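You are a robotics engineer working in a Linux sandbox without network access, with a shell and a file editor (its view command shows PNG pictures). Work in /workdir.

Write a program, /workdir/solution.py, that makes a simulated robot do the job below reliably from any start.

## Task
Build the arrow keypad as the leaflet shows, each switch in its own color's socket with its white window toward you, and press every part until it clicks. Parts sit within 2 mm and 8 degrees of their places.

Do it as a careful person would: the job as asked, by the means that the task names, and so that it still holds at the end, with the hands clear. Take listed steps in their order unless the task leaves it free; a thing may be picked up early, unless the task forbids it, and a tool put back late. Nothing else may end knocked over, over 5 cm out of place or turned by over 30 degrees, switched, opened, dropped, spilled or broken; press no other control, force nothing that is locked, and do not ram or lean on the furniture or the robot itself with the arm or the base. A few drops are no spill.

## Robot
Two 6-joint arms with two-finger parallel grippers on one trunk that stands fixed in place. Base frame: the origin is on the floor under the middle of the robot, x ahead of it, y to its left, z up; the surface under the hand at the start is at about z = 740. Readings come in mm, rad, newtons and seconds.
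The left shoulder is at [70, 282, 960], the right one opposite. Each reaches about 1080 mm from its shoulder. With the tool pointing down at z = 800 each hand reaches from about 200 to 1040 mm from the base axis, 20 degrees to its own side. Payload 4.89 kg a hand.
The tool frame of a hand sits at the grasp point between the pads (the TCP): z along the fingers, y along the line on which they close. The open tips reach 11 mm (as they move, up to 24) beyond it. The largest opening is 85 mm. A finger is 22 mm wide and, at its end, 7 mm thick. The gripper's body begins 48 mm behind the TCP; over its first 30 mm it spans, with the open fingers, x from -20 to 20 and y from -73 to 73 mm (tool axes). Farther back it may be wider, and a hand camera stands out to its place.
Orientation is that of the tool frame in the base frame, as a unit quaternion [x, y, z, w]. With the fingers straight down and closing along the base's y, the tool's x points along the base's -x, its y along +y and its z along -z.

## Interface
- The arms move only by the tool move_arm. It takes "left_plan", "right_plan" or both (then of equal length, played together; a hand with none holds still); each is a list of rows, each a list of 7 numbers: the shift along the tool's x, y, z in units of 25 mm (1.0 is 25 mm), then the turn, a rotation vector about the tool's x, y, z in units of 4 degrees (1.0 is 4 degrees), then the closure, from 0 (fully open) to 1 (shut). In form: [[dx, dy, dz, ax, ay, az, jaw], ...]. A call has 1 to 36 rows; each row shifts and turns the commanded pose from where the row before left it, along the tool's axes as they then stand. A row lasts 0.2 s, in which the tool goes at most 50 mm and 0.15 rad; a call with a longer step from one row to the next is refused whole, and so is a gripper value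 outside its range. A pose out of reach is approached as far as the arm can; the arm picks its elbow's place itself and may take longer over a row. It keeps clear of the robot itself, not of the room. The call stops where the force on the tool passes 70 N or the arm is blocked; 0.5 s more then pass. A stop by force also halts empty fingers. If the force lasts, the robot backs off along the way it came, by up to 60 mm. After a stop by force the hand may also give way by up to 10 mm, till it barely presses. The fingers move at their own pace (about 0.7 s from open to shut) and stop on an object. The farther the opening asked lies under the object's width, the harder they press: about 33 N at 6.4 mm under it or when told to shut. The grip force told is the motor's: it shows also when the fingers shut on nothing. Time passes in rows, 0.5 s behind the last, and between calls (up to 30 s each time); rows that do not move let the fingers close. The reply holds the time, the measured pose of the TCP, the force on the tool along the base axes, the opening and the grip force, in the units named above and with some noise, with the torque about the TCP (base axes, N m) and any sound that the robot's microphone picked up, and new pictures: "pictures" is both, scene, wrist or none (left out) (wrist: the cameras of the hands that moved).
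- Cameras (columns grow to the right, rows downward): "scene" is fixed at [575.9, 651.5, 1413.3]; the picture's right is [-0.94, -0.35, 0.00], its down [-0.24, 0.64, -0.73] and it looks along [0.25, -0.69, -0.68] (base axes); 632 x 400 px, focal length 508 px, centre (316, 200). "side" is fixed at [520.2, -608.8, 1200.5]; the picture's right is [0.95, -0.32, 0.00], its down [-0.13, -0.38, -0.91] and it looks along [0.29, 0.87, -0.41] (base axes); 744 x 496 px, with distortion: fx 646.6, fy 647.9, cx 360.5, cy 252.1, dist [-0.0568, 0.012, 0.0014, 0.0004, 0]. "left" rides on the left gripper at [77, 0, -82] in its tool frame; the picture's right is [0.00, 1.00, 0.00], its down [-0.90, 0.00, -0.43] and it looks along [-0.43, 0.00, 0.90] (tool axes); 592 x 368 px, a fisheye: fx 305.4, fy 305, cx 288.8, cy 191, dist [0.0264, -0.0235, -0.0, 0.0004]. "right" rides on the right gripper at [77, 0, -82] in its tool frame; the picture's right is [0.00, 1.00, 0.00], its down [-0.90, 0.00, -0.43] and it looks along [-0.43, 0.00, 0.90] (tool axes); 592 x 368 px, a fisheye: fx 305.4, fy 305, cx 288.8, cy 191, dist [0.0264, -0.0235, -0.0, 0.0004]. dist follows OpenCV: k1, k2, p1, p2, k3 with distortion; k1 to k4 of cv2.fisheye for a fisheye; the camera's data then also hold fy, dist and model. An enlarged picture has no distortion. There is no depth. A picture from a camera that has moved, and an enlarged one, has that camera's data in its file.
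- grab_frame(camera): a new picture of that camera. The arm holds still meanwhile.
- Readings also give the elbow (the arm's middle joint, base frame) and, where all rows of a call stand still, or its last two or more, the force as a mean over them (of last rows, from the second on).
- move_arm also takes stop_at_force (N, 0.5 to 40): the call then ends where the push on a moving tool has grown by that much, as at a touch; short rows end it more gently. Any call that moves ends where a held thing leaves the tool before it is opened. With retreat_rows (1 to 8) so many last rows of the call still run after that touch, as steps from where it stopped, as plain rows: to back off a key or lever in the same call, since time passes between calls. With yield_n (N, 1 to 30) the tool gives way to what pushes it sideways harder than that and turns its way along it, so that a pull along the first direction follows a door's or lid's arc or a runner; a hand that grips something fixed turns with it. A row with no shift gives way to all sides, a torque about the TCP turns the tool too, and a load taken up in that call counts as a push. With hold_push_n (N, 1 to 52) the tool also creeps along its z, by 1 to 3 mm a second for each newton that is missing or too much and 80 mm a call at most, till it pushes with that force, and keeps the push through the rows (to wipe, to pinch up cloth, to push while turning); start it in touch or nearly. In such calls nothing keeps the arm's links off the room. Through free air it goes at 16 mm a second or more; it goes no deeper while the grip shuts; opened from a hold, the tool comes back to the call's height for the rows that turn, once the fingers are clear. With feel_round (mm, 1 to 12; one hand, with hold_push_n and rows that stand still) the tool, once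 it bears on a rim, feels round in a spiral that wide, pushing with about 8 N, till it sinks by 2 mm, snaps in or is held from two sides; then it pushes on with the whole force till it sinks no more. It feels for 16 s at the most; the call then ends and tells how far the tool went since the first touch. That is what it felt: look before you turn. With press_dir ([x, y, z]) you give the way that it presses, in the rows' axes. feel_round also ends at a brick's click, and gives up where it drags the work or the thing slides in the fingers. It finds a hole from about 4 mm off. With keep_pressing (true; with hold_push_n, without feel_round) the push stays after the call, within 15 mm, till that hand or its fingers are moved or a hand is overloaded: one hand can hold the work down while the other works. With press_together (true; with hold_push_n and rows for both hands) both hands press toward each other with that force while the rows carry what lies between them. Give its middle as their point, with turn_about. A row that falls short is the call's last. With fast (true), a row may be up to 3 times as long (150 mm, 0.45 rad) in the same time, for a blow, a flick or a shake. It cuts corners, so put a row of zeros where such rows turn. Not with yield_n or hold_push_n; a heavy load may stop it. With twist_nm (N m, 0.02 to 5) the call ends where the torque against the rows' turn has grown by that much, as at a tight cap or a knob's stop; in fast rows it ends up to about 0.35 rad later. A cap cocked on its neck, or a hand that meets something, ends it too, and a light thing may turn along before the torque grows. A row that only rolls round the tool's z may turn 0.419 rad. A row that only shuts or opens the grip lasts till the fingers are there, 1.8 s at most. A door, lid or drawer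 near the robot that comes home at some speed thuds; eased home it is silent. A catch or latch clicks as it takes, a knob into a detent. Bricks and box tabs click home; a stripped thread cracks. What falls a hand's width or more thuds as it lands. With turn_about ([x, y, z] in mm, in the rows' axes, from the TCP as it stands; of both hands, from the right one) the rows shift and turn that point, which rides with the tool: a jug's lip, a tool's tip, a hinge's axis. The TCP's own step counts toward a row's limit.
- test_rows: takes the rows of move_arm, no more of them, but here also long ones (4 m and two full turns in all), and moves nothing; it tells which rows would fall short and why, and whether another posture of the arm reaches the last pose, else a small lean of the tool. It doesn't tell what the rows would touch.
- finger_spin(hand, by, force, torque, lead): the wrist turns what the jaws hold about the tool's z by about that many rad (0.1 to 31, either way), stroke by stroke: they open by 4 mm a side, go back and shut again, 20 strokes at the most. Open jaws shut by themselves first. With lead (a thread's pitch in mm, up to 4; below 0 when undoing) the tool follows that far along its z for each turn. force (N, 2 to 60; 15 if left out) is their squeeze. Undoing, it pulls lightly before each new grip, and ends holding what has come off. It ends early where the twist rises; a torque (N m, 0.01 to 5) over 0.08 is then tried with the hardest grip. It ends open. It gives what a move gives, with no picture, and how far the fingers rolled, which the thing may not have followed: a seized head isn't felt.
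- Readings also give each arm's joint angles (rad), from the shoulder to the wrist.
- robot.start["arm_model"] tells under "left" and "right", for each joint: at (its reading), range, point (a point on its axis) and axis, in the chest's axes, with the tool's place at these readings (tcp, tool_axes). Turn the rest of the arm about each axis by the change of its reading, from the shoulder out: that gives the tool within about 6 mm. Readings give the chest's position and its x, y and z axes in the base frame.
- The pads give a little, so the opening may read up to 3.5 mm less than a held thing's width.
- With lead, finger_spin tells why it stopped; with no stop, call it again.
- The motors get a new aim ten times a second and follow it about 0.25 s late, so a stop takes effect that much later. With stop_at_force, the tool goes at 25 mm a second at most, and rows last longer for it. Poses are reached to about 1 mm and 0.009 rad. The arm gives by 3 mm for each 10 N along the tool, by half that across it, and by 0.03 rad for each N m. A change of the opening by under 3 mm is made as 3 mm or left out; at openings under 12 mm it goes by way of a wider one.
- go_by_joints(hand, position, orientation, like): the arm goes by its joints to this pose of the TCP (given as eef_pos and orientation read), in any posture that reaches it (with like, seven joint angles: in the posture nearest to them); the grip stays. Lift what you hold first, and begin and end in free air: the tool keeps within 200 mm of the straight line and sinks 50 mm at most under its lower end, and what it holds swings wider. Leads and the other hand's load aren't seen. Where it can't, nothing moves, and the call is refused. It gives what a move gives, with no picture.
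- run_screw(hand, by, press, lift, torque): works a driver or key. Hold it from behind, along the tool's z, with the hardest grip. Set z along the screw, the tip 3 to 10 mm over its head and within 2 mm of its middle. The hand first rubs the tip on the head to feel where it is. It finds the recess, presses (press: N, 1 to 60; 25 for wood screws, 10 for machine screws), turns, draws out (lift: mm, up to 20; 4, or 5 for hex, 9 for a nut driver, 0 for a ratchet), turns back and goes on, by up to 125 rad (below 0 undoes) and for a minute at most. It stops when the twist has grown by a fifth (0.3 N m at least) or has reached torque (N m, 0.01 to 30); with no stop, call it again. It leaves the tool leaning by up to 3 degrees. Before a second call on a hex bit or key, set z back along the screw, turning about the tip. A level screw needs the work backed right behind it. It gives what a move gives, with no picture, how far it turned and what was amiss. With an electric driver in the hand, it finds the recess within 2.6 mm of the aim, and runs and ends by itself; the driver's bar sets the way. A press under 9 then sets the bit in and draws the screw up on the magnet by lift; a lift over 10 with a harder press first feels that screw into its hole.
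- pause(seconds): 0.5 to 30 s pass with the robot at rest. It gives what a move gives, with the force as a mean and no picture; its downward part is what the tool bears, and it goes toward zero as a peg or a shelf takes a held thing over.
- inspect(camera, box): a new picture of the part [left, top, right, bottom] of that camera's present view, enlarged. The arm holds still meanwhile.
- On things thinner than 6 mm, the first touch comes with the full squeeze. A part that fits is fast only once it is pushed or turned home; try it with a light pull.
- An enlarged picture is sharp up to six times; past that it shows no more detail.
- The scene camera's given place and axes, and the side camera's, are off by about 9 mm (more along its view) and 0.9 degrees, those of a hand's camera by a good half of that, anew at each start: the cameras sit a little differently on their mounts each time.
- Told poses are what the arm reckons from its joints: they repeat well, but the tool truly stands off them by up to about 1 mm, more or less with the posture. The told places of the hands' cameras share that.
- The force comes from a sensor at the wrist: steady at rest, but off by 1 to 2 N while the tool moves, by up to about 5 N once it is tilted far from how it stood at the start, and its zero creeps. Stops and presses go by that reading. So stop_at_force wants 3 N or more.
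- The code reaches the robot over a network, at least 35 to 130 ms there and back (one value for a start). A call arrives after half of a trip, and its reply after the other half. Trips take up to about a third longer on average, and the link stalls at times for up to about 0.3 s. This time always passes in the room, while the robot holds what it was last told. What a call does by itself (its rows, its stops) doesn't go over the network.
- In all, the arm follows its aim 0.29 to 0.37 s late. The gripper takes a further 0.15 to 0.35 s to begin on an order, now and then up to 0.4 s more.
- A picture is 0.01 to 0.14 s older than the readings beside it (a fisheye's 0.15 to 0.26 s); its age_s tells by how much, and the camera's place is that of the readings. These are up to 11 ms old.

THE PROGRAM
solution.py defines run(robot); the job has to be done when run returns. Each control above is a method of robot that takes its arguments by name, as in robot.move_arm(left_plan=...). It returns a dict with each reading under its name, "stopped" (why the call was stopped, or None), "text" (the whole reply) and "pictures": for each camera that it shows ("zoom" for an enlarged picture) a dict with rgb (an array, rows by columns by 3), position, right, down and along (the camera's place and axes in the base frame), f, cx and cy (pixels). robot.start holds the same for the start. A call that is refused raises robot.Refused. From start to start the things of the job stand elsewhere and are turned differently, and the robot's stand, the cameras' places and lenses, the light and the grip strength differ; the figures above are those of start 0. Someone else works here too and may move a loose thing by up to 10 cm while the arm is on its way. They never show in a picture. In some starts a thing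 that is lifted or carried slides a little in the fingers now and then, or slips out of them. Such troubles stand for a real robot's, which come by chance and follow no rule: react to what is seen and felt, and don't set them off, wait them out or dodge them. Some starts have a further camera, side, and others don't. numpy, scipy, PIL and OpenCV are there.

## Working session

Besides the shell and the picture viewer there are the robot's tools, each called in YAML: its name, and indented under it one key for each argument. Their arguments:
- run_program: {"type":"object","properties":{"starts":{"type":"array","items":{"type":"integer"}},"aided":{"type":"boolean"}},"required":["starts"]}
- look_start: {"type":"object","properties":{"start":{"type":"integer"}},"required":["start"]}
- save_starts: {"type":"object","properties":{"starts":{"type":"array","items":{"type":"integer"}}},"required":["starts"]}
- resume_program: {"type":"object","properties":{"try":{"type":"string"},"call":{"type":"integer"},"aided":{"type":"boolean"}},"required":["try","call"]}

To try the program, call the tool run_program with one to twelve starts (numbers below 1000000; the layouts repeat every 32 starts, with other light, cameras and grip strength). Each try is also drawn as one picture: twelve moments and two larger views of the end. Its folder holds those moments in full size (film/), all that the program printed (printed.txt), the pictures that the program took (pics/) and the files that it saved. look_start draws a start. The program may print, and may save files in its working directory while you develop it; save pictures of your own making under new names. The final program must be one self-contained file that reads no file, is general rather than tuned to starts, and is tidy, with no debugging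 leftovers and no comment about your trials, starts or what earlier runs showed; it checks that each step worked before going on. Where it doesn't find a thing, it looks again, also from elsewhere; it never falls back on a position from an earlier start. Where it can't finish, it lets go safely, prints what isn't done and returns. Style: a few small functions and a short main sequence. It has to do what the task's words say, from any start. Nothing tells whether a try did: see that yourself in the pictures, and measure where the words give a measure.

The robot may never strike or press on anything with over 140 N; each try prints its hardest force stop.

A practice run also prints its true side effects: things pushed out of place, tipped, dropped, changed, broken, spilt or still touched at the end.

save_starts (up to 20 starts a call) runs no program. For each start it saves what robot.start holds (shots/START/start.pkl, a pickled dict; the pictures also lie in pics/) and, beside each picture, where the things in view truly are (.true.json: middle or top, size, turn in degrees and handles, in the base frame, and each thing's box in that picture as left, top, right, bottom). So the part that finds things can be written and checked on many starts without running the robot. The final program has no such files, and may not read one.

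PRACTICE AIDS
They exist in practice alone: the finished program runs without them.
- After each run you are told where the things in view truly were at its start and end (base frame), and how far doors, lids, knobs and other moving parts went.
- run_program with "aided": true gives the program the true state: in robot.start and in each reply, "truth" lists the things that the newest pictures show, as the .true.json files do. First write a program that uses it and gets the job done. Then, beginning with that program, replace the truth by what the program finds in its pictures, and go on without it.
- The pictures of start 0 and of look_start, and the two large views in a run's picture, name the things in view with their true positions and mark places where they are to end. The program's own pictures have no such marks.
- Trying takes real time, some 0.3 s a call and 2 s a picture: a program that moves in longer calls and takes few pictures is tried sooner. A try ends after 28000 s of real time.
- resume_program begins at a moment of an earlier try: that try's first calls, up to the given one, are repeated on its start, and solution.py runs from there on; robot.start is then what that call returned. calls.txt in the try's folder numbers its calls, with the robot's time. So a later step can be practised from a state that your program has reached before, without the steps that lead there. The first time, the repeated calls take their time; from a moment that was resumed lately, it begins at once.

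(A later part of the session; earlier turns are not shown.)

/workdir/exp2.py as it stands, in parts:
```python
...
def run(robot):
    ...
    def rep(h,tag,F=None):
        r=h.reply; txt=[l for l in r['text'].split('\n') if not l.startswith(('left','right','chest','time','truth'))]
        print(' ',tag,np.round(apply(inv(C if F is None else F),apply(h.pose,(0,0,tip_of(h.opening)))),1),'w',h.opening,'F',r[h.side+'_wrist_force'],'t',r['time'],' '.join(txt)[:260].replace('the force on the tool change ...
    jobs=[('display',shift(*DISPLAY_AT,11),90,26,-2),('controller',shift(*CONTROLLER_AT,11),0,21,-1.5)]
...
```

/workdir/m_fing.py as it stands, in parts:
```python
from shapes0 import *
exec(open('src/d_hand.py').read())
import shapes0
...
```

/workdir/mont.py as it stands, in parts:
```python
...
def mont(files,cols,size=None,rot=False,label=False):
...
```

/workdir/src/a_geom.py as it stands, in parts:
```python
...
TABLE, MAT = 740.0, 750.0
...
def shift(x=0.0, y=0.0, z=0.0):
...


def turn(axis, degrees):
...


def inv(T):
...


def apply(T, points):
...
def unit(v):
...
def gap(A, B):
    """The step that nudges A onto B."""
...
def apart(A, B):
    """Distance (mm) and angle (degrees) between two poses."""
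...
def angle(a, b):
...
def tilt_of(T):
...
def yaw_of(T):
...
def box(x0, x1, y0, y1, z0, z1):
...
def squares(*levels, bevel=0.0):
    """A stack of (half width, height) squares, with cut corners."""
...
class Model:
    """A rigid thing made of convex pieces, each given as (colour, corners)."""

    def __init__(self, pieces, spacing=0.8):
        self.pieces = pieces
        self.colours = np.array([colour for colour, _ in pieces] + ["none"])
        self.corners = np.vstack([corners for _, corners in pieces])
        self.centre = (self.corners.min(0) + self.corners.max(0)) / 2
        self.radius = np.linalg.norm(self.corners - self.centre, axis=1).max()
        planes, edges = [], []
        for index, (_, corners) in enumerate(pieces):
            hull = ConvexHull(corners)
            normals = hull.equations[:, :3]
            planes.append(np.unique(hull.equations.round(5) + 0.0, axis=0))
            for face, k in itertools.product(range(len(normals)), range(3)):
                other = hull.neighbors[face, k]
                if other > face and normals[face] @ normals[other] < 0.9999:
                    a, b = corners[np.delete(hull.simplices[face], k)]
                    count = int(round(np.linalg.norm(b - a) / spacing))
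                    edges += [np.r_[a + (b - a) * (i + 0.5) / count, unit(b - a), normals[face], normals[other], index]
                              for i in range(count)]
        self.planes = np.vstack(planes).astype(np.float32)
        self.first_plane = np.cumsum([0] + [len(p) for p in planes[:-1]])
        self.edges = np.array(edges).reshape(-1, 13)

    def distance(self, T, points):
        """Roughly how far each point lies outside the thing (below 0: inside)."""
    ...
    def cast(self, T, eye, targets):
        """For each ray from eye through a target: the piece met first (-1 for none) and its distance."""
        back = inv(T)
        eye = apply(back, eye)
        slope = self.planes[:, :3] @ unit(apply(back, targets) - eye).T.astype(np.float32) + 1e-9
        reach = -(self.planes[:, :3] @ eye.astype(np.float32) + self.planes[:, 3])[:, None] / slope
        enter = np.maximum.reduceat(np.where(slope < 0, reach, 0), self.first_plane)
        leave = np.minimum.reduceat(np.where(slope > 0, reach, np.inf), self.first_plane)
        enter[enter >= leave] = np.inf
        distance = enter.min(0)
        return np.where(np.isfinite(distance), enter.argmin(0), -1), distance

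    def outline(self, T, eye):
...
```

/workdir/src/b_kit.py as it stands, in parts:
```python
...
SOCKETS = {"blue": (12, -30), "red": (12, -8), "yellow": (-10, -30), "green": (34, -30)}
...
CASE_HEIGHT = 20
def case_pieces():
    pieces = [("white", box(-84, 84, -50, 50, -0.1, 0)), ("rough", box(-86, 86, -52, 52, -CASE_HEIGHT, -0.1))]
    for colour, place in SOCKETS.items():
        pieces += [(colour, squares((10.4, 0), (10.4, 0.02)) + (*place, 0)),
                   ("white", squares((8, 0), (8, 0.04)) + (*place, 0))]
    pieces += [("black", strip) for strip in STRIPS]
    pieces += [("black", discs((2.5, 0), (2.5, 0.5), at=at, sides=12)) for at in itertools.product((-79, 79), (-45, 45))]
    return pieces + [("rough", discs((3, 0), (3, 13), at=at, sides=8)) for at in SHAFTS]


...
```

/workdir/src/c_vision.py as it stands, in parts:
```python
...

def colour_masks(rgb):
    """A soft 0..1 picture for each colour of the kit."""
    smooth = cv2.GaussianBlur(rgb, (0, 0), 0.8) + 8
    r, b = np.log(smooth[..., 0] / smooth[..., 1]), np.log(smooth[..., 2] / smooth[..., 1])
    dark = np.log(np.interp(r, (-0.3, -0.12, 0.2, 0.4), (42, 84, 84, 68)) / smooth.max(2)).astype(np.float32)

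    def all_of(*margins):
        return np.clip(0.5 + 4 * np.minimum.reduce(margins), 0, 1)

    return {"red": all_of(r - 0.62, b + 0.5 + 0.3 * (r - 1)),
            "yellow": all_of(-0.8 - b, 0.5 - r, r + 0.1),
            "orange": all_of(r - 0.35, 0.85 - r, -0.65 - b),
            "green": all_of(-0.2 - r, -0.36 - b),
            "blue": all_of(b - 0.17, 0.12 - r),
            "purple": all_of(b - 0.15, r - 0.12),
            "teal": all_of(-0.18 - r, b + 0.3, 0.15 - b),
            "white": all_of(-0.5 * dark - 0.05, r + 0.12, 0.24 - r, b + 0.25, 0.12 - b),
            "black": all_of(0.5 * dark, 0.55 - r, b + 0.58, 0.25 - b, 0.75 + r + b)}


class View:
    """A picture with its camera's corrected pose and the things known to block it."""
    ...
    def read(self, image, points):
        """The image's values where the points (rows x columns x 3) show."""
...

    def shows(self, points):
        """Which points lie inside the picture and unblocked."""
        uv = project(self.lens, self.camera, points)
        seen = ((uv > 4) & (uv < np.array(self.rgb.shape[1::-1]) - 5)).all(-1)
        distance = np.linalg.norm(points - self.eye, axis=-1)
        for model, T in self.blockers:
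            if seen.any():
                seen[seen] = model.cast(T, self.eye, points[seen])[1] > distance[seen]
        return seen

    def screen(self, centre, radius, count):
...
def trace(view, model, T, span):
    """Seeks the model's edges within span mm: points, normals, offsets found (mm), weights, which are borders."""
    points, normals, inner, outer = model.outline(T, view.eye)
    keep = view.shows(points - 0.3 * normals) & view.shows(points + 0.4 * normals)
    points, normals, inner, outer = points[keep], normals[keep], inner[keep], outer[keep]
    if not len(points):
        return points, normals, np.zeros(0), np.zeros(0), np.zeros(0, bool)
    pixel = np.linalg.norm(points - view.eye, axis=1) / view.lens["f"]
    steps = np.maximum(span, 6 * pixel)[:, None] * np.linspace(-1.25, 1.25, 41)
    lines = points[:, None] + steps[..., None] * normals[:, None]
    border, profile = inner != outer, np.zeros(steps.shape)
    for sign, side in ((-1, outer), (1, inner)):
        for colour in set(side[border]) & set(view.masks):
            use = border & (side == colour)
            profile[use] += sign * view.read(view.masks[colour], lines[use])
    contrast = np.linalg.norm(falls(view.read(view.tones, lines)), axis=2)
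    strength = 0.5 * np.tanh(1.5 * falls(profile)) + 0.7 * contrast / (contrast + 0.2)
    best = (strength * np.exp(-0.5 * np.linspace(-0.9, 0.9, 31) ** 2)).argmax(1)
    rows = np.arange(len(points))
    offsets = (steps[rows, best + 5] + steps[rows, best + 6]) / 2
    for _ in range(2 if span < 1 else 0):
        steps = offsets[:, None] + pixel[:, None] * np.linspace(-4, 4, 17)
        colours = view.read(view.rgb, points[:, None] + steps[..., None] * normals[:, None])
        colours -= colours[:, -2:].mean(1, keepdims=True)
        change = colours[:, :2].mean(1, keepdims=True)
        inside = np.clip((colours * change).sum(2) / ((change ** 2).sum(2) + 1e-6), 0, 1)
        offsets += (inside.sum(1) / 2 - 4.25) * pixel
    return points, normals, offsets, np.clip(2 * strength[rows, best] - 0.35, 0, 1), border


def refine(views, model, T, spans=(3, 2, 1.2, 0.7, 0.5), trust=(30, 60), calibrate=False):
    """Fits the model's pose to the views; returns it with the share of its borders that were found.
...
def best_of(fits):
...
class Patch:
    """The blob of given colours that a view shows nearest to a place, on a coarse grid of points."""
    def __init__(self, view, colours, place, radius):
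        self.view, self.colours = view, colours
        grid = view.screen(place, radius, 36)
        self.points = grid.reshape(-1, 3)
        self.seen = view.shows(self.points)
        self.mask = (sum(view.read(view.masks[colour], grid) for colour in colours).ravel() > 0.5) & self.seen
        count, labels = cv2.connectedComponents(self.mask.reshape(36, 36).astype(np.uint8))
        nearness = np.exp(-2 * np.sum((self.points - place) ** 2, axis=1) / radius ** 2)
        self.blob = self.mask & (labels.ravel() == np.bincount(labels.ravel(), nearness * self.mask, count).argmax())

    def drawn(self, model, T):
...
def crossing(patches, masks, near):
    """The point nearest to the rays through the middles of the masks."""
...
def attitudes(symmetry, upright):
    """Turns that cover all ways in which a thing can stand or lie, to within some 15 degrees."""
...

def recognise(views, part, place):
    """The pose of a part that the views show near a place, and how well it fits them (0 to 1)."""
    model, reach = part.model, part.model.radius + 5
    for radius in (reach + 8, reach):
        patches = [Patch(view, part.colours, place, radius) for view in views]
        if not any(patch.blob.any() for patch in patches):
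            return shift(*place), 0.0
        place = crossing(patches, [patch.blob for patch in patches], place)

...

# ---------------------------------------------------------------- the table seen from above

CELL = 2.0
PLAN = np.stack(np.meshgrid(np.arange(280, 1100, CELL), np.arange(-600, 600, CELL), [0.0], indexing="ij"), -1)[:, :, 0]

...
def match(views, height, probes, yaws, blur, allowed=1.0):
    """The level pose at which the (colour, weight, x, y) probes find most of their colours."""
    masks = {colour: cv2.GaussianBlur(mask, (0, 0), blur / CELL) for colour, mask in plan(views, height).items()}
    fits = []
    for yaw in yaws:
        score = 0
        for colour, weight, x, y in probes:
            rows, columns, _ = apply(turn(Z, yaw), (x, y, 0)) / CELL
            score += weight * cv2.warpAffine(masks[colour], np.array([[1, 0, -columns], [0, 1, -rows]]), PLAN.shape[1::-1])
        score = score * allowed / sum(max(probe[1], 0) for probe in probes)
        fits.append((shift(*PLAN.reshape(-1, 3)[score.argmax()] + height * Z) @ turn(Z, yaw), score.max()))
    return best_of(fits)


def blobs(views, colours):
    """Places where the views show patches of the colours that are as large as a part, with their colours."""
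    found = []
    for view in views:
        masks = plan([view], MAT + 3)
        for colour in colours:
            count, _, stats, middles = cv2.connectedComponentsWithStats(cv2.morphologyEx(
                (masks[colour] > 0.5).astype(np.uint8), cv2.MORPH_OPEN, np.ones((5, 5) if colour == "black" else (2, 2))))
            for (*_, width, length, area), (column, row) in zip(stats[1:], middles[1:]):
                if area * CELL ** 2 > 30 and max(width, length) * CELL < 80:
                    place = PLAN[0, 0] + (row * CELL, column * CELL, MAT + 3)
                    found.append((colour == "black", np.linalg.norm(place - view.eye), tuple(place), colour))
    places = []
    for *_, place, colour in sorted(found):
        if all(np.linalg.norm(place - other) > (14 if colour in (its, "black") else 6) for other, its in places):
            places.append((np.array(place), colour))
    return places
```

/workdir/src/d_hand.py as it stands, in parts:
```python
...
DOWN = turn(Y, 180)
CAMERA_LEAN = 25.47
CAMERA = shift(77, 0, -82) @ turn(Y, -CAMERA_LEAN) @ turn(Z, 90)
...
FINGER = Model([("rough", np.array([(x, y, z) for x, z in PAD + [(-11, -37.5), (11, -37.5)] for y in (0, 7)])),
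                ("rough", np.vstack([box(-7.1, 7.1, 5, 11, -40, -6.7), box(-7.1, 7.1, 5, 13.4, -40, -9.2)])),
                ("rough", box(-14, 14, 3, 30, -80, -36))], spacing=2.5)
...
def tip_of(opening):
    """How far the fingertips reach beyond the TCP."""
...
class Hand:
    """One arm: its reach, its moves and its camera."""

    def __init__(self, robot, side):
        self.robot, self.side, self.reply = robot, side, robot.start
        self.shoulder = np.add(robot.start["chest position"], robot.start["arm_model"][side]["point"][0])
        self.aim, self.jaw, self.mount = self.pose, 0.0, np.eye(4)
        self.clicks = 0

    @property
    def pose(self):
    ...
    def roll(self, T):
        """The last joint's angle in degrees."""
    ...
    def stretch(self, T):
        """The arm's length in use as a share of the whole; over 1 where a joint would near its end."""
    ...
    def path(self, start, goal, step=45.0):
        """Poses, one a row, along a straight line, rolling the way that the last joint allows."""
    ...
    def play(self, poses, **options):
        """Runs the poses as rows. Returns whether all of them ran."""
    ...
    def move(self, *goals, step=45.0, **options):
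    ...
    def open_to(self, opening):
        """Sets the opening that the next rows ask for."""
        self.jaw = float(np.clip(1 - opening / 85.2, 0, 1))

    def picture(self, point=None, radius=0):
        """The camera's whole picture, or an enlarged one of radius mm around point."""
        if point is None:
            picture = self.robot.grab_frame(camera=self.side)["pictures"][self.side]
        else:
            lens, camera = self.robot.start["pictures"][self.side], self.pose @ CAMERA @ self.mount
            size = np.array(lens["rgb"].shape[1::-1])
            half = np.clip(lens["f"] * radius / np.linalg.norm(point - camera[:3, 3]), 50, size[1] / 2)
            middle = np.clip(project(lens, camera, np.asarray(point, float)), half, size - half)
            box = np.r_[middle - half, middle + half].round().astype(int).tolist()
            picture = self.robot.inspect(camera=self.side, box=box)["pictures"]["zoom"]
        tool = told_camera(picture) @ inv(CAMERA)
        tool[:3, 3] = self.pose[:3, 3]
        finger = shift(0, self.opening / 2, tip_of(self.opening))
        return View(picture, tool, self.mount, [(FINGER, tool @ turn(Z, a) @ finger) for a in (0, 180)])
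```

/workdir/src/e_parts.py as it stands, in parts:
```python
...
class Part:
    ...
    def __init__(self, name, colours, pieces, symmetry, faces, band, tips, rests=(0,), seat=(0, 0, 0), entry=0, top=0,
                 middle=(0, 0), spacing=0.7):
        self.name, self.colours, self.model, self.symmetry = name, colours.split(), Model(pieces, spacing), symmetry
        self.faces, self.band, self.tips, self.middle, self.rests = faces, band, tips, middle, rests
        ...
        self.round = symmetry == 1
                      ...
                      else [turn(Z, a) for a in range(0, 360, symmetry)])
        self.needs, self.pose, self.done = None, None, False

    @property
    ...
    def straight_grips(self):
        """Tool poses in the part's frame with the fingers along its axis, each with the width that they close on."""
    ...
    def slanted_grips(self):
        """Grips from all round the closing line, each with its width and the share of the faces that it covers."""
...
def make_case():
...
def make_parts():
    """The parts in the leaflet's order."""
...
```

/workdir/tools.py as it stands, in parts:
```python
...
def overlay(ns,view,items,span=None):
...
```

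```bash
cd /workdir && python3 - <<'E'
import re
def sub(f,a,b,n=1):
    s=open(f).read(); assert s.count(a)>=1,(f,a); open(f,'w').write(s.replace(a,b) if n==0 else s.replace(a,b,n))
# geometry: cast only the rays that come near
sub('src/a_geom.py','''        back = inv(T)
        eye = apply(back, eye)
        slope = self.planes[:, :3] @ unit(apply(back, targets) - eye).T.astype(np.float32) + 1e-9
''','''        back = inv(T)
        eye = apply(back, eye)
        rays = unit(apply(back, targets) - eye)
        near = np.sum((self.centre - eye) ** 2) - (rays @ (self.centre - eye)) ** 2 < self.radius ** 2
        slope = self.planes[:, :3] @ rays[near].T.astype(np.float32) + 1e-9
''')
sub('src/a_geom.py','''        distance = enter.min(0)
        return np.where(np.isfinite(distance), enter.argmin(0), -1), distance
''','''        piece, distance = np.full(len(rays), -1), np.full(len(rays), np.inf)
        piece[near], distance[near] = enter.argmin(0), enter.min(0)
        return np.where(np.isfinite(distance), piece, -1), distance
''')
sub('src/b_kit.py','''                   ("white", squares((8, 0), (8, 0.04)) + (*place, 0))]''','''                   ("white", squares((8, 0), (8, 0.04)) + (*place, 0)),
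                   ("rough", squares((7, 0), (7, 0.06)) + (*place, 0))]''')
f='src/c_vision.py'
sub(f,'''    def shows(self, points):
        """Which points lie inside the picture and unblocked."""''','''    def shows(self, points, but=None):
        """Which points lie inside the picture and unblocked."""''')
sub(f,'''            if seen.any():
                seen[seen] = model.cast(T, self.eye, points[seen])[1] > distance[seen]
        return seen
''','''            if model is not but:
                seen[seen] = model.cast(T, self.eye, points[seen])[1] > distance[seen]
        return seen

    def explained(self, points, colours, things, within):
        """Which points show within some mm of a piece of the known things that has one of the colours."""
        colours = {*colours, *(alias for colour in colours for alias in LOOKS_LIKE.get(colour, "").split())}
        around = (points + within * np.array([0 * X, X, -X, Y, -Y])[:, None]).reshape(-1, 3)
        hit = np.zeros(len(around), bool)
        for model, T in things:
            hit |= np.isin(model.colours, list(colours))[model.cast(T, self.eye, around)[0]]
        return hit.reshape(5, -1).any(0)
''')
sub(f,'''def colour_masks(rgb):''','''LOOKS_LIKE = {"black": "rough bore blue green purple red", "yellow": "orange", "red": "orange", "blue": "purple"}


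def colour_masks(rgb):''')
sub(f,'view.shows(points - 0.3 * normals) & view.shows(points + 0.4 * normals)','view.shows(points - 0.3 * normals, model) & view.shows(points + 0.4 * normals, model)')
sub(f,'''        self.seen = view.shows(self.points)
''','''        self.seen = view.shows(self.points) & ~view.explained(self.points, colours, view.blockers, 0.5)
''')
s=open(f).read()
a=s.index('def recognise'); b=s.index('# ---------------------------------------------------------------- the table seen')
s=s[:a]+'''def fit_part(views, part, place, upright):
    """The pose of a part that the views show near a place, and how well it fits them (0 to 1)."""
    model, reach = part.model, part.model.radius + 5
    for radius in (reach + 8, reach):
        patches = [Patch(view, part.colours, place, radius) for view in views]
        place = crossing(patches, [patch.blob for patch in patches], place)

    def overlap(T):
        return np.mean([patch.overlap(model, T) for patch in patches])

    def fitted(T, spans):
        T, found = refine(views, model, T, spans, (30, (0.05, 0.05, 60) if upright else 60))
        return T, (found + overlap(T)) / 2 - 0.05 * max(TABLE - 2 - apply(T, model.corners)[:, 2].min(), 0)

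    if not any(patch.blob.any() for patch in patches):
        return shift(*place), 0.0
    guesses = [shift(*place) @ T @ shift(*-model.centre) for T in attitudes(part.symmetry, upright)]
    guesses = [shift(*place - crossing(patches, [p.drawn(model, T) for p in patches], place)) @ T for T in guesses]
    guesses = sorted(guesses, key=overlap)[-2 if upright else -10:]
    if overlap(guesses[-1]) < 0.3:
        return shift(*place), 0.0
    fits = sorted((fitted(T, (reach / 7, 2, 1.2, 0.7)) for T in guesses), key=lambda fit: -fit[1])
    return best_of(fitted(T @ twin, (1.5, 1, 0.7, 0.5)) for T, _ in fits[:3] for twin in part.twins)


def recognise(views, parts, place):
    """Which of the parts the views show near a place, its pose, and how well that fits them."""
    fits = []
    for upright, part in itertools.product((True, False), {tuple(p.model.colours): p for p in parts}.values()):
        T, score = fit_part(views, part, place, upright)
        fits.append(((part, T), score + 0.03 * upright))
        if fits[-1][1] > 0.88:
            break
    return best_of(fits)


'''+s[b:]
a=s.index('def blobs')
s=s[:a]+'''def blobs(views, colours, allowed):
    """(colour, view, points) of each patch of the colours that is as large as a part."""
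    for view in views:
        masks = plan([view], MAT + 3)
        for colour in colours:
            mask = ((masks[colour] > 0.5) & allowed).astype(np.uint8)
            mask = cv2.morphologyEx(mask, cv2.MORPH_OPEN, np.ones((5, 5) if colour == "black" else (2, 2)))
            count, labels, stats, _ = cv2.connectedComponentsWithStats(mask)
            for label in range(1, count):
                if stats[label, 4] >= LEAST_CELLS and stats[label, 2:4].max() * CELL < 90:
                    yield colour, view, PLAN[labels == label] + (MAT + 3) * Z
'''
s=s.replace('CELL = 2.0\n','CELL, LEAST_CELLS = 2.0, 9\n')
open(f,'w').write(s)

f='src/d_hand.py'
sub(f,'        self.clicks = 0\n','        self.clicks = 0\n        self.load = self.held = None\n')
sub(f,'''        return View(picture, tool, self.mount, [(FINGER, tool @ turn(Z, a) @ finger) for a in (0, 180)])''','''        blockers = [(FINGER, tool @ turn(Z, a) @ finger) for a in (0, 180)]
        return View(picture, tool, self.mount, blockers + ([(self.load.model, tool @ self.held)] if self.load else []))''')
sub(f,'''        """Sets the opening that the next rows ask for."""
        self.jaw = float(np.clip(1 - opening / 85.2, 0, 1))''','''        """Sets the opening that the next rows ask for, unless the hand holds a load."""
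        if not self.load:
            self.jaw = float(np.clip(1 - opening / 85.2, 0, 1))''')
sub(f,'''    """One arm: its reach, its moves and its camera."""''','''    """One arm: its reach, its moves and its camera. load is the part that it holds, held that part's pose in it."""''')
E
cat > src/f_bench.py <<'E'


# ---------------------------------------------------------------- the bench

class Unfinished(Exception):
    """A step can't be done."""


def solid(*pieces):
    return Model([("rough", corners) for corners in pieces], spacing=1000)


MAT_MODEL = Model([("teal", box(-120, 120, -220, 220, -0.1, 0)), ("rough", box(-121, 121, -221, 221, -12, -0.1))], 6)
SWITCH_RACK = solid(box(-63, -34, 98, 215, -1, 6))
NEIGHBOURS = solid(box(-125, 135, -700, -228, -10, 1), box(-90, 90, -330, -234, 0, 66), box(-80, 50, -600, -330, 0, 100),
                   box(-150, 75, 319, 800, -10, 1), box(103, 400, 222, 800, -10, 6), box(110, 400, 234, 800, 0, 85),
                   box(125, 400, 310, 800, 0, 380))
LEAFLET = solid(np.vstack([box(0, 200, -900, 222, -1, 10), box(180, 200, -900, 222, -1, 270)]))
TABLE_FRONT, GIVE = -400, 1.5


class Bench:
    """What is known of the table, and the moves that keep clear of it."""

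    def __init__(self, robot):
        self.hands = [Hand(robot, side) for side in ("left", "right")]
        self.case, self.parts = make_case(), make_parts()
        self.mat = self.leaflet = self.busy = None

    def fixtures(self):
        if self.mat is None:
            return []
        return [(MAT_MODEL, self.mat @ shift(z=-GIVE)), (SWITCH_RACK, self.mat), (NEIGHBOURS, self.mat),
                (LEAFLET, self.leaflet)]

    def loose(self, but=None):
        """The (model, pose) of the case and of the parts whose places are known."""
        return [(part.model, part.pose) for part in [self.case] + self.parts
                if part.pose is not None and not part.done and part is not but]

    def room(self, points, radii=0.0, but=None):
        """The least distance of the balls from all things."""
        radii = radii + np.zeros(len(points))
        least = (points[:, 2] - radii).min() - TABLE + GIVE
        for model, T in self.fixtures() + self.loose(but):
            near = np.linalg.norm(points - apply(T, model.centre), axis=1) - radii < model.radius + least
            if near.any():
                least = min(least, (model.distance(T, points[near]) - radii[near]).min())
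        return least

    def fits(self, hand, poses, opening, but=None, margin=0.0):
        """Whether the hand reaches the poses without touching anything."""
        return (all(hand.stretch(T) < 1 for T in poses)
                and all(self.room(*hand.balls(T, opening), but) > margin for T in poses))

    def free_spots(self, size, near, but):
        """Flat places in both hands' reach with room for a thing of this size (x, y), the best first."""
        points = PLAN[::3, ::3] + MAT * Z
        x, y, _ = np.moveaxis(apply(inv(self.mat), points), -1, 0)
        rim = np.maximum(abs(x) - 120, abs(y) - 220)
        clear = np.min([model.distance(T, points.reshape(-1, 3)).reshape(x.shape)
                        for model, T in self.fixtures()[1:] + self.loose(but)] + [x - TABLE_FRONT], axis=0)
        reach = np.max([np.linalg.norm(points - hand.shoulder, axis=-1) for hand in self.hands], axis=0)
        outline = np.ones(np.array(size, int) // 12 * 2 + 1)
        clear, flat = cv2.erode(clear, outline), cv2.erode(abs(rim), outline) > 8
        merit = (np.minimum(clear, 55) + 12 * (rim < 0) - 0.03 * np.linalg.norm(points - near, axis=-1)
                 - 0.3 * np.maximum(reach - 820, 0) - 0.3 * np.maximum(420 - points[..., 0], 0))
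        merit[~flat | (clear < 8)] = -np.inf
        points[rim > 0, 2], spots = TABLE, []
        while len(spots) < 5 and np.isfinite(merit.max()):
            spots.append(points.reshape(-1, 3)[merit.argmax()])
            merit[np.linalg.norm(points - spots[-1], axis=-1) < 50] = -np.inf
        return spots

    # moving about

    def nearest_hand(self, place):
        return min(self.hands, key=lambda hand: np.linalg.norm(hand.shoulder - place) - 60 * (hand is self.busy))

    def park(self, hand):
        self.lift_over(hand, shift(380, 560 * np.sign(hand.shoulder[1]), 1060) @ DOWN)

    def travel(self, hand, goal):
        """Takes the hand to a pose in free air, once the other is out of the way. Returns whether it got there."""
        if hand is not self.busy:
            self.park(self.hands[hand is self.hands[0]])
            self.busy = hand
        return self.lift_over(hand, goal)

    def lift_over(self, hand, goal):
        """Goes up, across and down, by the lowest way that is clear."""
        opening = max(hand.opening, 85.2 * (1 - hand.jaw))

        def room(T):
            load = self.room(apply(T @ hand.held, hand.load.model.edges[::8, :3])) if hand.load else np.inf
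            return min(self.room(*hand.balls(T, opening)), load) if hand.stretch(T) < 1.02 else -100

        def raised(T, height, back):
            return shift(-back, 0, max(height - T[2, 3], 0)) @ T

        enough, ways = min(room(hand.aim), room(goal), 12) - 1, []
        for height, back in itertools.product(MAT + np.array([80, 110, 150, 210, 290]), (0, 80)):
            stops = [hand.aim, raised(hand.aim, height, 0), raised(hand.aim, height, back), raised(goal, height, back),
                     raised(goal, height, 0), goal]
            poses = [T for a, b in zip(stops, stops[1:]) if max(apart(a, b)) > 0.01 for T in hand.path(a, b, 30)]
            ways.append((poses, min(map(room, poses), default=enough)))
            if ways[-1][1] >= enough:
                break
        poses, least = best_of(ways)
        return least > min(enough, 0) - 2 and hand.play(poses + [goal] * 3)

    # looking

    def view(self, hand, target, radius):
        view = hand.picture(target, radius)
        view.blockers += self.loose()
        return view

    def viewpoints(self, hand, target, distance, but):
        """Tool poses from which the camera sees the target, each with its line of sight and a cost."""
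        for lean, heading, further in itertools.product((35, 48, 22), range(0, 360, 30), (0, 50)):
            T = turn(Z, heading) @ turn(Y, CAMERA_LEAN - lean) @ DOWN
            sight = (T @ CAMERA)[:3, 2]
            T = shift(*target - (distance + further) * sight - (T @ CAMERA)[:3, 3]) @ T
            if self.fits(hand, [T], 70, margin=12):
                hidden = self.room(target - np.outer(np.arange(10, 120, 5), sight), but=but) < 0
                yield T, sight, 0.6 * abs(lean - 35) + 0.2 * further + 40 * hidden

    def look(self, hand, target, radius, count=2, distance=165, but=None):
        """Enlarged views of the target from well separated directions."""
        options, sights, views = list(self.viewpoints(hand, target, distance, but)), [], []
        hand.open_to(70)
        while options and len(views) < count:
            costs = [cost + 0.06 * abs(hand.roll(T) - hand.roll(hand.aim)) - min([50] + [angle(sight, s) for s in sights])
                     for T, sight, cost in options]
            T, sight, _ = options.pop(int(np.argmin(costs)))
            if self.travel(hand, T):
                sights.append(sight)
                views.append(self.view(hand, target, radius))
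        return views

    def overlook(self, places, heading):
        """Whole pictures from high above the places, or from as near to them as the hands get."""
        views = []
        for place in sorted(places, key=lambda place: self.nearest_hand((*place[:2], MAT)) is not self.busy):
            hand = self.nearest_hand((*place[:2], MAT))
            poses = [shift(place[0] - back, place[1], 1030) @ turn(Z, heading) @ DOWN for back in range(0, 300, 30)]
            pose = next((T for T in poses if self.fits(hand, [T], 85, margin=30)), None)
            hand.open_to(85.2)
            if pose is not None and self.travel(hand, pose):
                views.append(hand.picture())
                views[-1].blockers += self.fixtures()[2:]
        return views

    def survey(self, attempt):
        """Pictures of the whole work area; each further attempt looks from other places."""
        heading, aside = ((0, 0), (40, -90), (-40, 90))[attempt % 3]
        if self.mat is None:
            self.find_fixtures(self.overlook([(490, 150 + aside), (490, -190 + aside)], heading))
        if self.mat is None:
            return []
        places = [(x, y + aside, 0) for x in (-250, -30) for y in (190, -120)]
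        return self.overlook(apply(self.mat, places), heading)

    def find_fixtures(self, views):
        """Finds the mat and the foot of the leaflet, if the views show them."""
        rim = [(side * 120, y, side, 0) for side in (-1, 1) for y in range(-200, 201, 50)]
        rim += [(x, side * 220, 0, side) for side in (-1, 1) for x in range(-100, 101, 25)]
        probes = [("teal", sign, x - 3 * sign * u, y - 3 * sign * v) for x, y, u, v in rim for sign in (1, -1)]
        mat, score = match(views, MAT, probes, range(-6, 7, 2), 3)
        if score > 0.2:
            self.mat = refine(views, MAT_MODEL, mat, (8, 6, 4), ((10, 10, 0.01), (0.01, 0.01, 3)))[0]
            x, y, _ = np.moveaxis(apply(inv(self.mat), PLAN), -1, 0)
            probes = [("white", sign, 4 * sign, y) for y in range(-180, 181, 20) for sign in (1, -1)]
            for view in views:
                view.blockers = view.blockers[:2]
            self.leaflet = match(views, TABLE, probes, range(-8, 9), 2, (x > 124) & (x < 230) & (abs(y) < 3))[0]

    def work_area(self, margin=0):
        """The cells of the plan in which things of the kit may lie."""
        points = PLAN.reshape(-1, 3) + MAT * Z
        clear = [model.distance(T, points) > -margin for model, T in self.fixtures()[2:]]
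        return np.all(clear + [apply(inv(self.mat), points)[:, 0] > TABLE_FRONT], axis=0).reshape(PLAN.shape[:2])

    def spot_case(self, views):
        """The case's rough pose in survey pictures, or None."""
        probes = [("white", 1, x, y) for x, y in ((-78, -20), (-78, 20), (-60, 40), (-60, -40), (-37, 38), (-37, 10),
                                                  (-37, -15), (-37, -40), (-10, 0), (36, -5), (40, 40), (40, 15), (70, 8),
                                                  (60, -38), (78, -25))]
        probes += [("white", -0.7, x, y) for x in (-70, -25, 25, 70) for y in (-60, 60)]
        probes += [("white", -0.7, x, y) for x in (-94, 94) for y in (-35, 0, 35)]
        probes += [("white", -1, x, y) for x, y in [*SOCKETS.values(), (-69, 0), (-51, 15), (-69, -15), (-21, 31)]]
        T, score = match(views, MAT + 17, probes, range(0, 360, 5), 3, self.work_area())
        return T if score > 0.25 else None

    def measure_case(self, hand, guess, calibrate=False):
        """Fits the case to close views, and with calibrate the camera's mount too. Returns whether that worked."""
        self.case.pose = guess
        views = self.look(hand, guess[:3, 3], 100, 4 if calibrate else 2, 200, self.case)
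        for x, y in ((0, 0), (10, 0), (-10, 0), (0, 10), (0, -10)) if len(views) > 1 + calibrate else ():
            for view in views:
                view.camera = view.tool @ CAMERA @ hand.mount
            T, found = refine(views, self.case.model, shift(x, y) @ guess, (12, 9, 7, 5, 4, 3, 2, 1.2, 0.9, 0.9),
                              calibrate=calibrate)
            if found > 0.6:
                self.case.pose, hand.mount = T, inv(views[0].tool @ CAMERA) @ views[0].camera
                return True
        return False

    def find_case(self, calibrate=False):
        """Looks for the case, and with calibrate measures on it how both cameras sit."""
        for attempt in range(4):
            views = self.survey(attempt)
            guess = self.spot_case(views) if views else None
            if guess is not None:
                first = self.nearest_hand(guess[:3, 3])
                others = [hand for hand in self.hands if calibrate and hand is not first]
                if self.measure_case(first, guess, calibrate) and all(
                        self.measure_case(hand, self.case.pose, True) for hand in others):
                    return
        raise Unfinished("the case was not found")

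    def identify(self, place, wanted):
        """Looks closely at a place and notes the pose of the one of the wanted parts that lies there, if any."""
        radius, hand = max(part.model.radius for part in wanted) + 16, self.nearest_hand(place)
        for count, enough in ((2, 0.74), (4, 0.62)):
            views = self.look(hand, place, radius, count)
            if not views:
                break
            (part, T), score = recognise(views, wanted, place)
            if score > enough:
                spin = np.degrees(np.arctan2(-T[2, 0], T[2, 1])) if tilt_of(T) > 3 else -yaw_of(T)
                part.pose = T @ turn(Z, spin * part.round)
                return True
            if score < 0.4:
                break
        return False

    def find_parts(self, attempt=0):
        """Surveys the table: forgets the parts that have gone and identifies those that are new."""
        views, looked = self.survey(attempt), []
        self.find_fixtures(views)
        parts = [part for part in self.parts if not part.done and all(part is not hand.load for hand in self.hands)]
        found = list(blobs(views, {part.colours[0] for part in parts}, self.work_area(8 + 40 * attempt)))
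        for part in parts:
            if part.pose is not None and not any(
                    view.explained(points, part.colours[:1], [(part.model, part.pose)], 2).sum() >= LEAST_CELLS
                    for colour, view, points in found if colour == part.colours[0]):
                part.pose = None
        found.sort(key=lambda blob: (blob[0] == "black", np.linalg.norm(blob[2][0] - blob[1].eye)))
        for colour, view, points in found:
            wanted = [part for part in parts if part.pose is None and colour == part.colours[0]]
            points = points[~view.explained(points, [colour], self.loose(), 4)]
            if wanted and len(points) >= LEAST_CELLS:
                place = points.mean(0)
                if all(its != colour or np.linalg.norm(place - other) > 15 for its, other in looked):
                    looked.append((colour, place))
                    self.identify(place, wanted)

    def locate(self, part):
        """Finds a part anew: where it was last, else anywhere."""
        place, part.pose = None if part.pose is None else part.centre, None
        if place is None or not self.identify(place, [part]):
            for attempt in range(3):
                self.find_parts(attempt)
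                if part.pose is not None:
                    return
            raise Unfinished("it was not found")
E
cat > src/g_actions.py <<'E'


# ---------------------------------------------------------------- choosing grips

HOVER, RELEASE = 35, 5


def slack_at(bench, hand, tool, width, part):
    """How much wider than width the fingers may be on their way to a grip; 0 if they can't get there."""
    way, slack = [tool @ shift(z=-back) for back in (0, 8, 20, HOVER)], 0
    for wider in (5, 8, 12, 18) if bench.fits(hand, [tool, shift(z=25) @ tool], width, part) else ():
        if not bench.fits(hand, way, width + wider, part):
            break
        slack = wider
    return slack


def seat_for(bench, hand, part, grip, width):
    """The part's pose on the case, if the hand can bring it there in this grip."""
    seats = [bench.case.pose @ part.seat @ turn(Z, spin) for spin in range(0, 360, 30 if part.round else 360)]
    seats = [seat for seat in seats
             if bench.fits(hand, [seat @ shift(z=z) @ grip for z in (2.5, 8, HOVER)], width + RELEASE, part)]
    return min(seats, key=lambda seat: abs(hand.roll(seat @ grip) - hand.roll(bench.case.pose @ turn(Z, 90) @ DOWN)),
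               default=None)


def direct_grip(bench, part):
    """The best (hand, grip, width, slack) that takes the part straight to its seat, or None."""
    options = []
    for hand, (grip, width) in itertools.product(bench.hands, part.straight_grips() if tilt_of(part.pose) < 60 else ()):
        slack = slack_at(bench, hand, part.pose @ grip, width, part)
        seat = seat_for(bench, hand, part, grip, width) if slack else None
        if seat is not None:
            rolls = abs(hand.roll(part.pose @ grip)) + abs(hand.roll(seat @ grip))
            merit = (2 * min(slack, 12) - 0.02 * rolls - 0.3 * width + 2 * (hand is bench.busy)
                     - 40 * max(hand.stretch(seat @ grip) - 0.85, 0) - 8 * part.tried.count((hand, str(grip))))
            options.append(((hand, grip, width, slack), merit))
    return best_of(options)[0] if options else None


def resting(part, grip, tilt):
    """The part turned by tilt about the grip's closing line, lying on z = 0 with its middle over the origin."""
    T = turn(grip[:3, 1], tilt)
    return shift(*-apply(T, part.model.centre)[:2], -apply(T, part.model.corners)[:, 2].min()) @ T


def resting_place(bench, hand, part, grip, width, rest, spots):
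    """A pose on one of the free spots at which the hand can leave the part, or None."""
    for spot in spots:
        poses = [shift(*spot) @ turn(Z, heading) @ rest for heading in range(0, 360, 30)]
        for T in sorted(poses, key=lambda T: hand.stretch(T @ grip) + abs(hand.roll(T @ grip)) / 1000):
            if slack_at(bench, hand, T @ grip, width, part) >= 8:
                return T
    return None


def turning_grip(bench, part):
    """The best (hand, grip, width, slack) and free pose that leave the part more upright or more at hand, or None."""
    spots, options = bench.free_spots((2 * part.model.radius,) * 2, part.centre, part), []
    grips = [(*straight, 1.2) for straight in part.straight_grips()] + list(part.slanted_grips())
    for grip, width, cover in grips if spots else ():
        balls, radii = (values[:-3] for values in bench.hands[0].balls(grip, width + 8))
        if ((apply(part.pose, balls)[:, 2] - radii).min() < TABLE - GIVE) or (part.pose @ grip)[2, 2] > -0.4:
            continue
        for rank, tilt in enumerate(tilt for tilt in part.rests if tilt < max(tilt_of(part.pose) - 30, 1)):
            for rest in (resting(part, grip, sign * tilt) for sign in ((1, -1) if tilt else (1,))):
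                if (apply(rest, balls)[:, 2] - radii).min() > 1 - GIVE:
                    lean = max(angle((T @ grip)[:3, 2], -Z) for T in (part.pose, rest))
                    options.append((30 * rank + 0.5 * lean - 60 * cover + 0.3 * width, len(options), grip, width, rest))
    hands = sorted(bench.hands, key=lambda hand: hand is not bench.nearest_hand(part.centre))
    for least in (8, 5):
        for (_, _, grip, width, rest), hand in itertools.product(sorted(options), hands):
            slack = slack_at(bench, hand, part.pose @ grip, width, part)
            if slack >= least and (hand, str(grip)) not in part.tried:
                place = resting_place(bench, hand, part, grip, width, rest, spots)
                if place is not None:
                    return (hand, grip, width, slack), place
    return None


# ---------------------------------------------------------------- handling

def pick(bench, part, hand, grip, width, slack):
    """Grips the part and lifts it. Returns whether it is in the hand."""
    sure = bool(part.tried)
    part.tried.append((hand, str(grip)))
    hand.open_to(width + min(slack, 11))
    if not bench.travel(hand, part.pose @ grip @ shift(z=-HOVER)):
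        return False
    view = bench.view(hand, apply(part.pose, (*part.middle, 4)), min(part.model.radius + 12, 70))
    T, found = refine([view], part.model, part.pose, (2, 1.2, 0.7, 0.5), (0.7, 1))
    if found > 0.45:
        part.pose = T
    elif not sure:
        return False
    if hand.move(part.pose @ grip, step=15, stop_at_force=6):
        hand.grip(width + 2)
        hand.grip(0)
        if -1.7 < hand.opening - width < 1:
            x, _, z = (inv(hand.pose) @ part.pose @ grip)[:3, 3]
            hand.load, hand.held, part.pose = part, shift(x, 0, z) @ inv(grip), None
            hand.move(shift(z=25) @ hand.aim, step=10)
            return still_holds(hand, width)
        hand.grip(width + slack / 2 + 2.5)
    hand.move(hand.aim @ shift(z=-HOVER), step=15)
    return False


def still_holds(hand, width):
    """Whether the load is still between the fingers; if not, the hand is free again."""
    if hand.opening < width - 6:
        hand.load = None
    return bool(hand.load)


def let_go(hand, wider=RELEASE):
    """Opens gently, notes where the part was left, and draws back."""
    part, hand.load = hand.load, None
    part.pose, width = hand.pose @ hand.held, hand.opening
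    for opening in sorted({RELEASE - 1.5, wider}):
        hand.grip(width + opening)
    hand.move(hand.aim @ shift(z=-HOVER), step=8)


def sight_load(hand, view):
    """Measures in a view how the load sits in the fingers. Returns whether it was made out."""
    model, guess = hand.load.model, view.tool @ hand.held
    T, found = refine([view], model, guess, (2, 1.2, 0.7, 0.5, 0.5), (1, 2))
    if found < 0.7:
        pads = view.tool @ shift(z=18)
        slid = [pads @ shift(x, 0, z) @ turn(Y, pitch) @ inv(pads) @ guess
                for x, z in ((0, 0), (0, 3), (3, 0), (-3, 0), (0, 6)) for pitch in (0, -15, 15)]
        other, more = best_of(refine([view], model, start, (3, 2, 1.2, 0.7, 0.5), (2, 6)) for start in slid)
        if more > found + 0.12:
            T, found = other, more
    if found > 0.35:
        hand.held = inv(view.tool) @ T
    return found > 0.35


def set_down(bench, hand, place, width):
    """Lowers the load to a free pose till it touches, and lets go. Returns whether it got there."""
    if not (bench.travel(hand, shift(z=25) @ place @ inv(hand.held)) and still_holds(hand, width)):
        return False
    if hand.load is not bench.case:
        sight_load(hand, bench.view(hand, apply(hand.pose @ hand.held, hand.load.model.centre), 45))
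    tool = place @ inv(hand.held)
    if hand.move(shift(z=6) @ tool, step=10, stop_at_force=6):
        hand.move(shift(z=-0.8) @ tool, step=1, stop_at_force=3)
    if hand.pose[2, 3] > tool[2, 3] + 8:
        hand.move(shift(z=25) @ hand.aim, step=10)
        return False
    let_go(hand, 8)
    return True


def unload(bench, hand):
    """Leaves the load, if there is one, on a free spot."""
    for attempt in range(3):
        if hand.load and still_holds(hand, 10):
            part, grip, width = hand.load, inv(hand.held), hand.opening
            spots = bench.free_spots((2 * part.model.radius,) * 2, hand.pose[:3, 3], part)[attempt:]
            tilts = sorted(range(-180, 180, 15), key=abs)
            places = (resting_place(bench, hand, part, grip, width, resting(part, grip, tilt), spots) for tilt in tilts)
            place = next((place for place in places if place is not None), None)
            if place is not None:
                set_down(bench, hand, place, width)
    if hand.load:
        raise Unfinished(f"there is no place to put the {hand.load.name}")


# ---------------------------------------------------------------- building

def sight_case(bench, view):
    """Corrects the case's pose from a close view. Returns whether it was made out."""
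    for spans, trust in (((3, 2, 1.2, 0.7, 0.5, 0.5), 2), ((10, 8, 6, 4, 3, 2, 1.2, 0.7, 0.5), 15)):
        T, found = refine([view], bench.case.model, bench.case.pose, spans, ((trust, trust, 1), (0.3, 0.3, trust)))
        if found > 0.55:
            bench.case.pose = T
            return True
    return False


def insert(bench, hand, width):
    """Guides the load into its socket and lets go. Returns whether it is in."""
    part = hand.load
    for attempt in range(5):
        seat = seat_for(bench, hand, part, inv(hand.held), width)
        if seat is None or not bench.travel(hand, seat @ shift(z=part.entry + 11) @ inv(hand.held)):
            return False
        if not still_holds(hand, width):
            return False
        view = bench.view(hand, apply(seat, 10 * Z), 55)
        sight_load(hand, view)
        before = bench.case.pose
        if not sight_case(bench, view):
            bench.find_case()
            continue
        seat = bench.case.pose @ inv(before) @ seat
        if apart(hand.pose @ hand.held, seat @ shift(z=part.entry + 11))[1] > 5 and not attempt:
            continue

        def height():
            return (inv(seat) @ hand.pose @ hand.held)[2, 3]

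        hand.move(seat @ shift(z=part.entry + 2) @ inv(hand.held), step=10)
        hand.move(seat @ shift(z=-1) @ inv(hand.held), step=1, stop_at_force=5)
        if height() > part.entry - 1.5 and attempt > 0:
            hand.play([hand.aim] * 2, hold_push_n=10, feel_round=2)
            hand.aim = hand.pose
        if height() < 2.4 and still_holds(hand, width):
            if part.pressed_in_grip:
                hand.move(hand.aim @ shift(z=12), step=1.5, stop_at_force=20)
            let_go(hand)
            return True
        hand.move(hand.aim @ shift(z=-12), step=6)
    return False


def press(bench, part):
    """Presses the part, which stands in its socket, with the closed fingertips."""
    tops = [(hand, part.pose @ shift(z=part.top + tip_of(0)) @ turn(Z, spin) @ DOWN)
            for hand in sorted(bench.hands, key=lambda hand: hand is not bench.busy) for spin in range(0, 360, 90)]
    tops = [(hand, top) for hand, top in tops if bench.fits(hand, [top @ shift(z=2), top @ shift(z=-HOVER)], 0, part)]
    if tops:
        hand, top = min(tops, key=lambda option: (option[0] is not bench.busy, apart(option[0].aim, option[1])[1]))
        hand.open_to(0)
        if bench.travel(hand, top @ shift(z=-15)) and hand.move(top @ shift(z=-3), step=10, stop_at_force=8):
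            hand.move(top @ shift(z=15), step=1.5, stop_at_force=28)
        hand.move(top @ shift(z=-HOVER), step=15)


def height_in_socket(bench, part):
    """How far the part stands above its seat, or None if it isn't in its socket the right way round."""
    T = inv(bench.case.pose @ part.seat) @ part.pose
    if np.hypot(*T[:2, 3]) < 2 and tilt_of(T) < 10 and (part.round or abs(yaw_of(T)) < 8) and T[2, 3] < part.entry:
        return T[2, 3]
    return None


def inspect_seat(bench, part):
    """Looks at the part in its socket. Returns whether it was made out there."""
    hand = bench.busy
    views = bench.look(hand, part.centre, 50, 1, but=part)
    if not views or not sight_case(bench, views[0]):
        return False
    seat = bench.case.pose @ part.seat @ turn(Z, part.round * yaw_of(inv(bench.case.pose) @ part.pose))
    part.pose, found = refine(views, part.model, seat, (3, 2, 1.2, 0.7, 0.5), ((0.1, 0.1, 3), 1))
    return found > 0.4


def clicks(bench):
    return sum(hand.clicks for hand in bench.hands)


def bring(bench, part):
    """Takes the part to its socket, or else to a better place to take it from. Returns whether it is in its socket."""
    plan = direct_grip(bench, part)
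    if plan:
        done = pick(bench, part, *plan) and insert(bench, plan[0], plan[2])
        unload(bench, plan[0])
        return done
    bench.find_parts()
    plan = part.pose is not None and turning_grip(bench, part)
    if plan:
        (hand, _, width, _), place = plan
        if pick(bench, part, *plan[0]):
            set_down(bench, hand, place, width)
        unload(bench, hand)
    return False


def mount(bench, part):
    """Gets one part home, from wherever it lies."""
    if part.needs and not part.needs.done:
        raise Unfinished(f"the {part.needs.name} is missing")
    heard = clicks(bench)
    for attempt in range(10):
        if attempt or part.pose is None:
            bench.locate(part)
        if height_in_socket(bench, part) is None:
            heard = clicks(bench)
            if not bring(bench, part):
                continue
        if clicks(bench) == heard:
            press(bench, part)
        height = height_in_socket(bench, part) if inspect_seat(bench, part) else None
        if height is not None and height < (1.2 if clicks(bench) > heard else 0.5):
            bench.case.take(part, inv(bench.case.pose) @ part.pose)
            return
        heard = clicks(bench)
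    raise Unfinished("it didn't go home")


def square_case(bench):
    """Sees that the case lies flat, faces the robot and is in reach; else moves it to a free spot."""
    case, facing = bench.case, turn(Z, -90)
    for attempt in range(5):
        in_reach = all(any(seat_for(bench, hand, part, *grip) is not None for hand in bench.hands
                           for grip in part.straight_grips()) for part in bench.parts)
        if tilt_of(case.pose) < 0.8 and abs(yaw_of(inv(facing) @ case.pose)) < 5 and in_reach:
            return
        places = [shift(*spot + CASE_HEIGHT * Z) @ facing for spot in bench.free_spots((104, 172), case.centre, case)]
        for place, hand, (grip, width) in itertools.product(places[attempt // 2:], bench.hands, case.straight_grips()):
            slack = min(slack_at(bench, hand, T @ grip, width, case) for T in (case.pose, place))
            if slack:
                if pick(bench, case, hand, grip, width, slack):
                    set_down(bench, hand, place, width)
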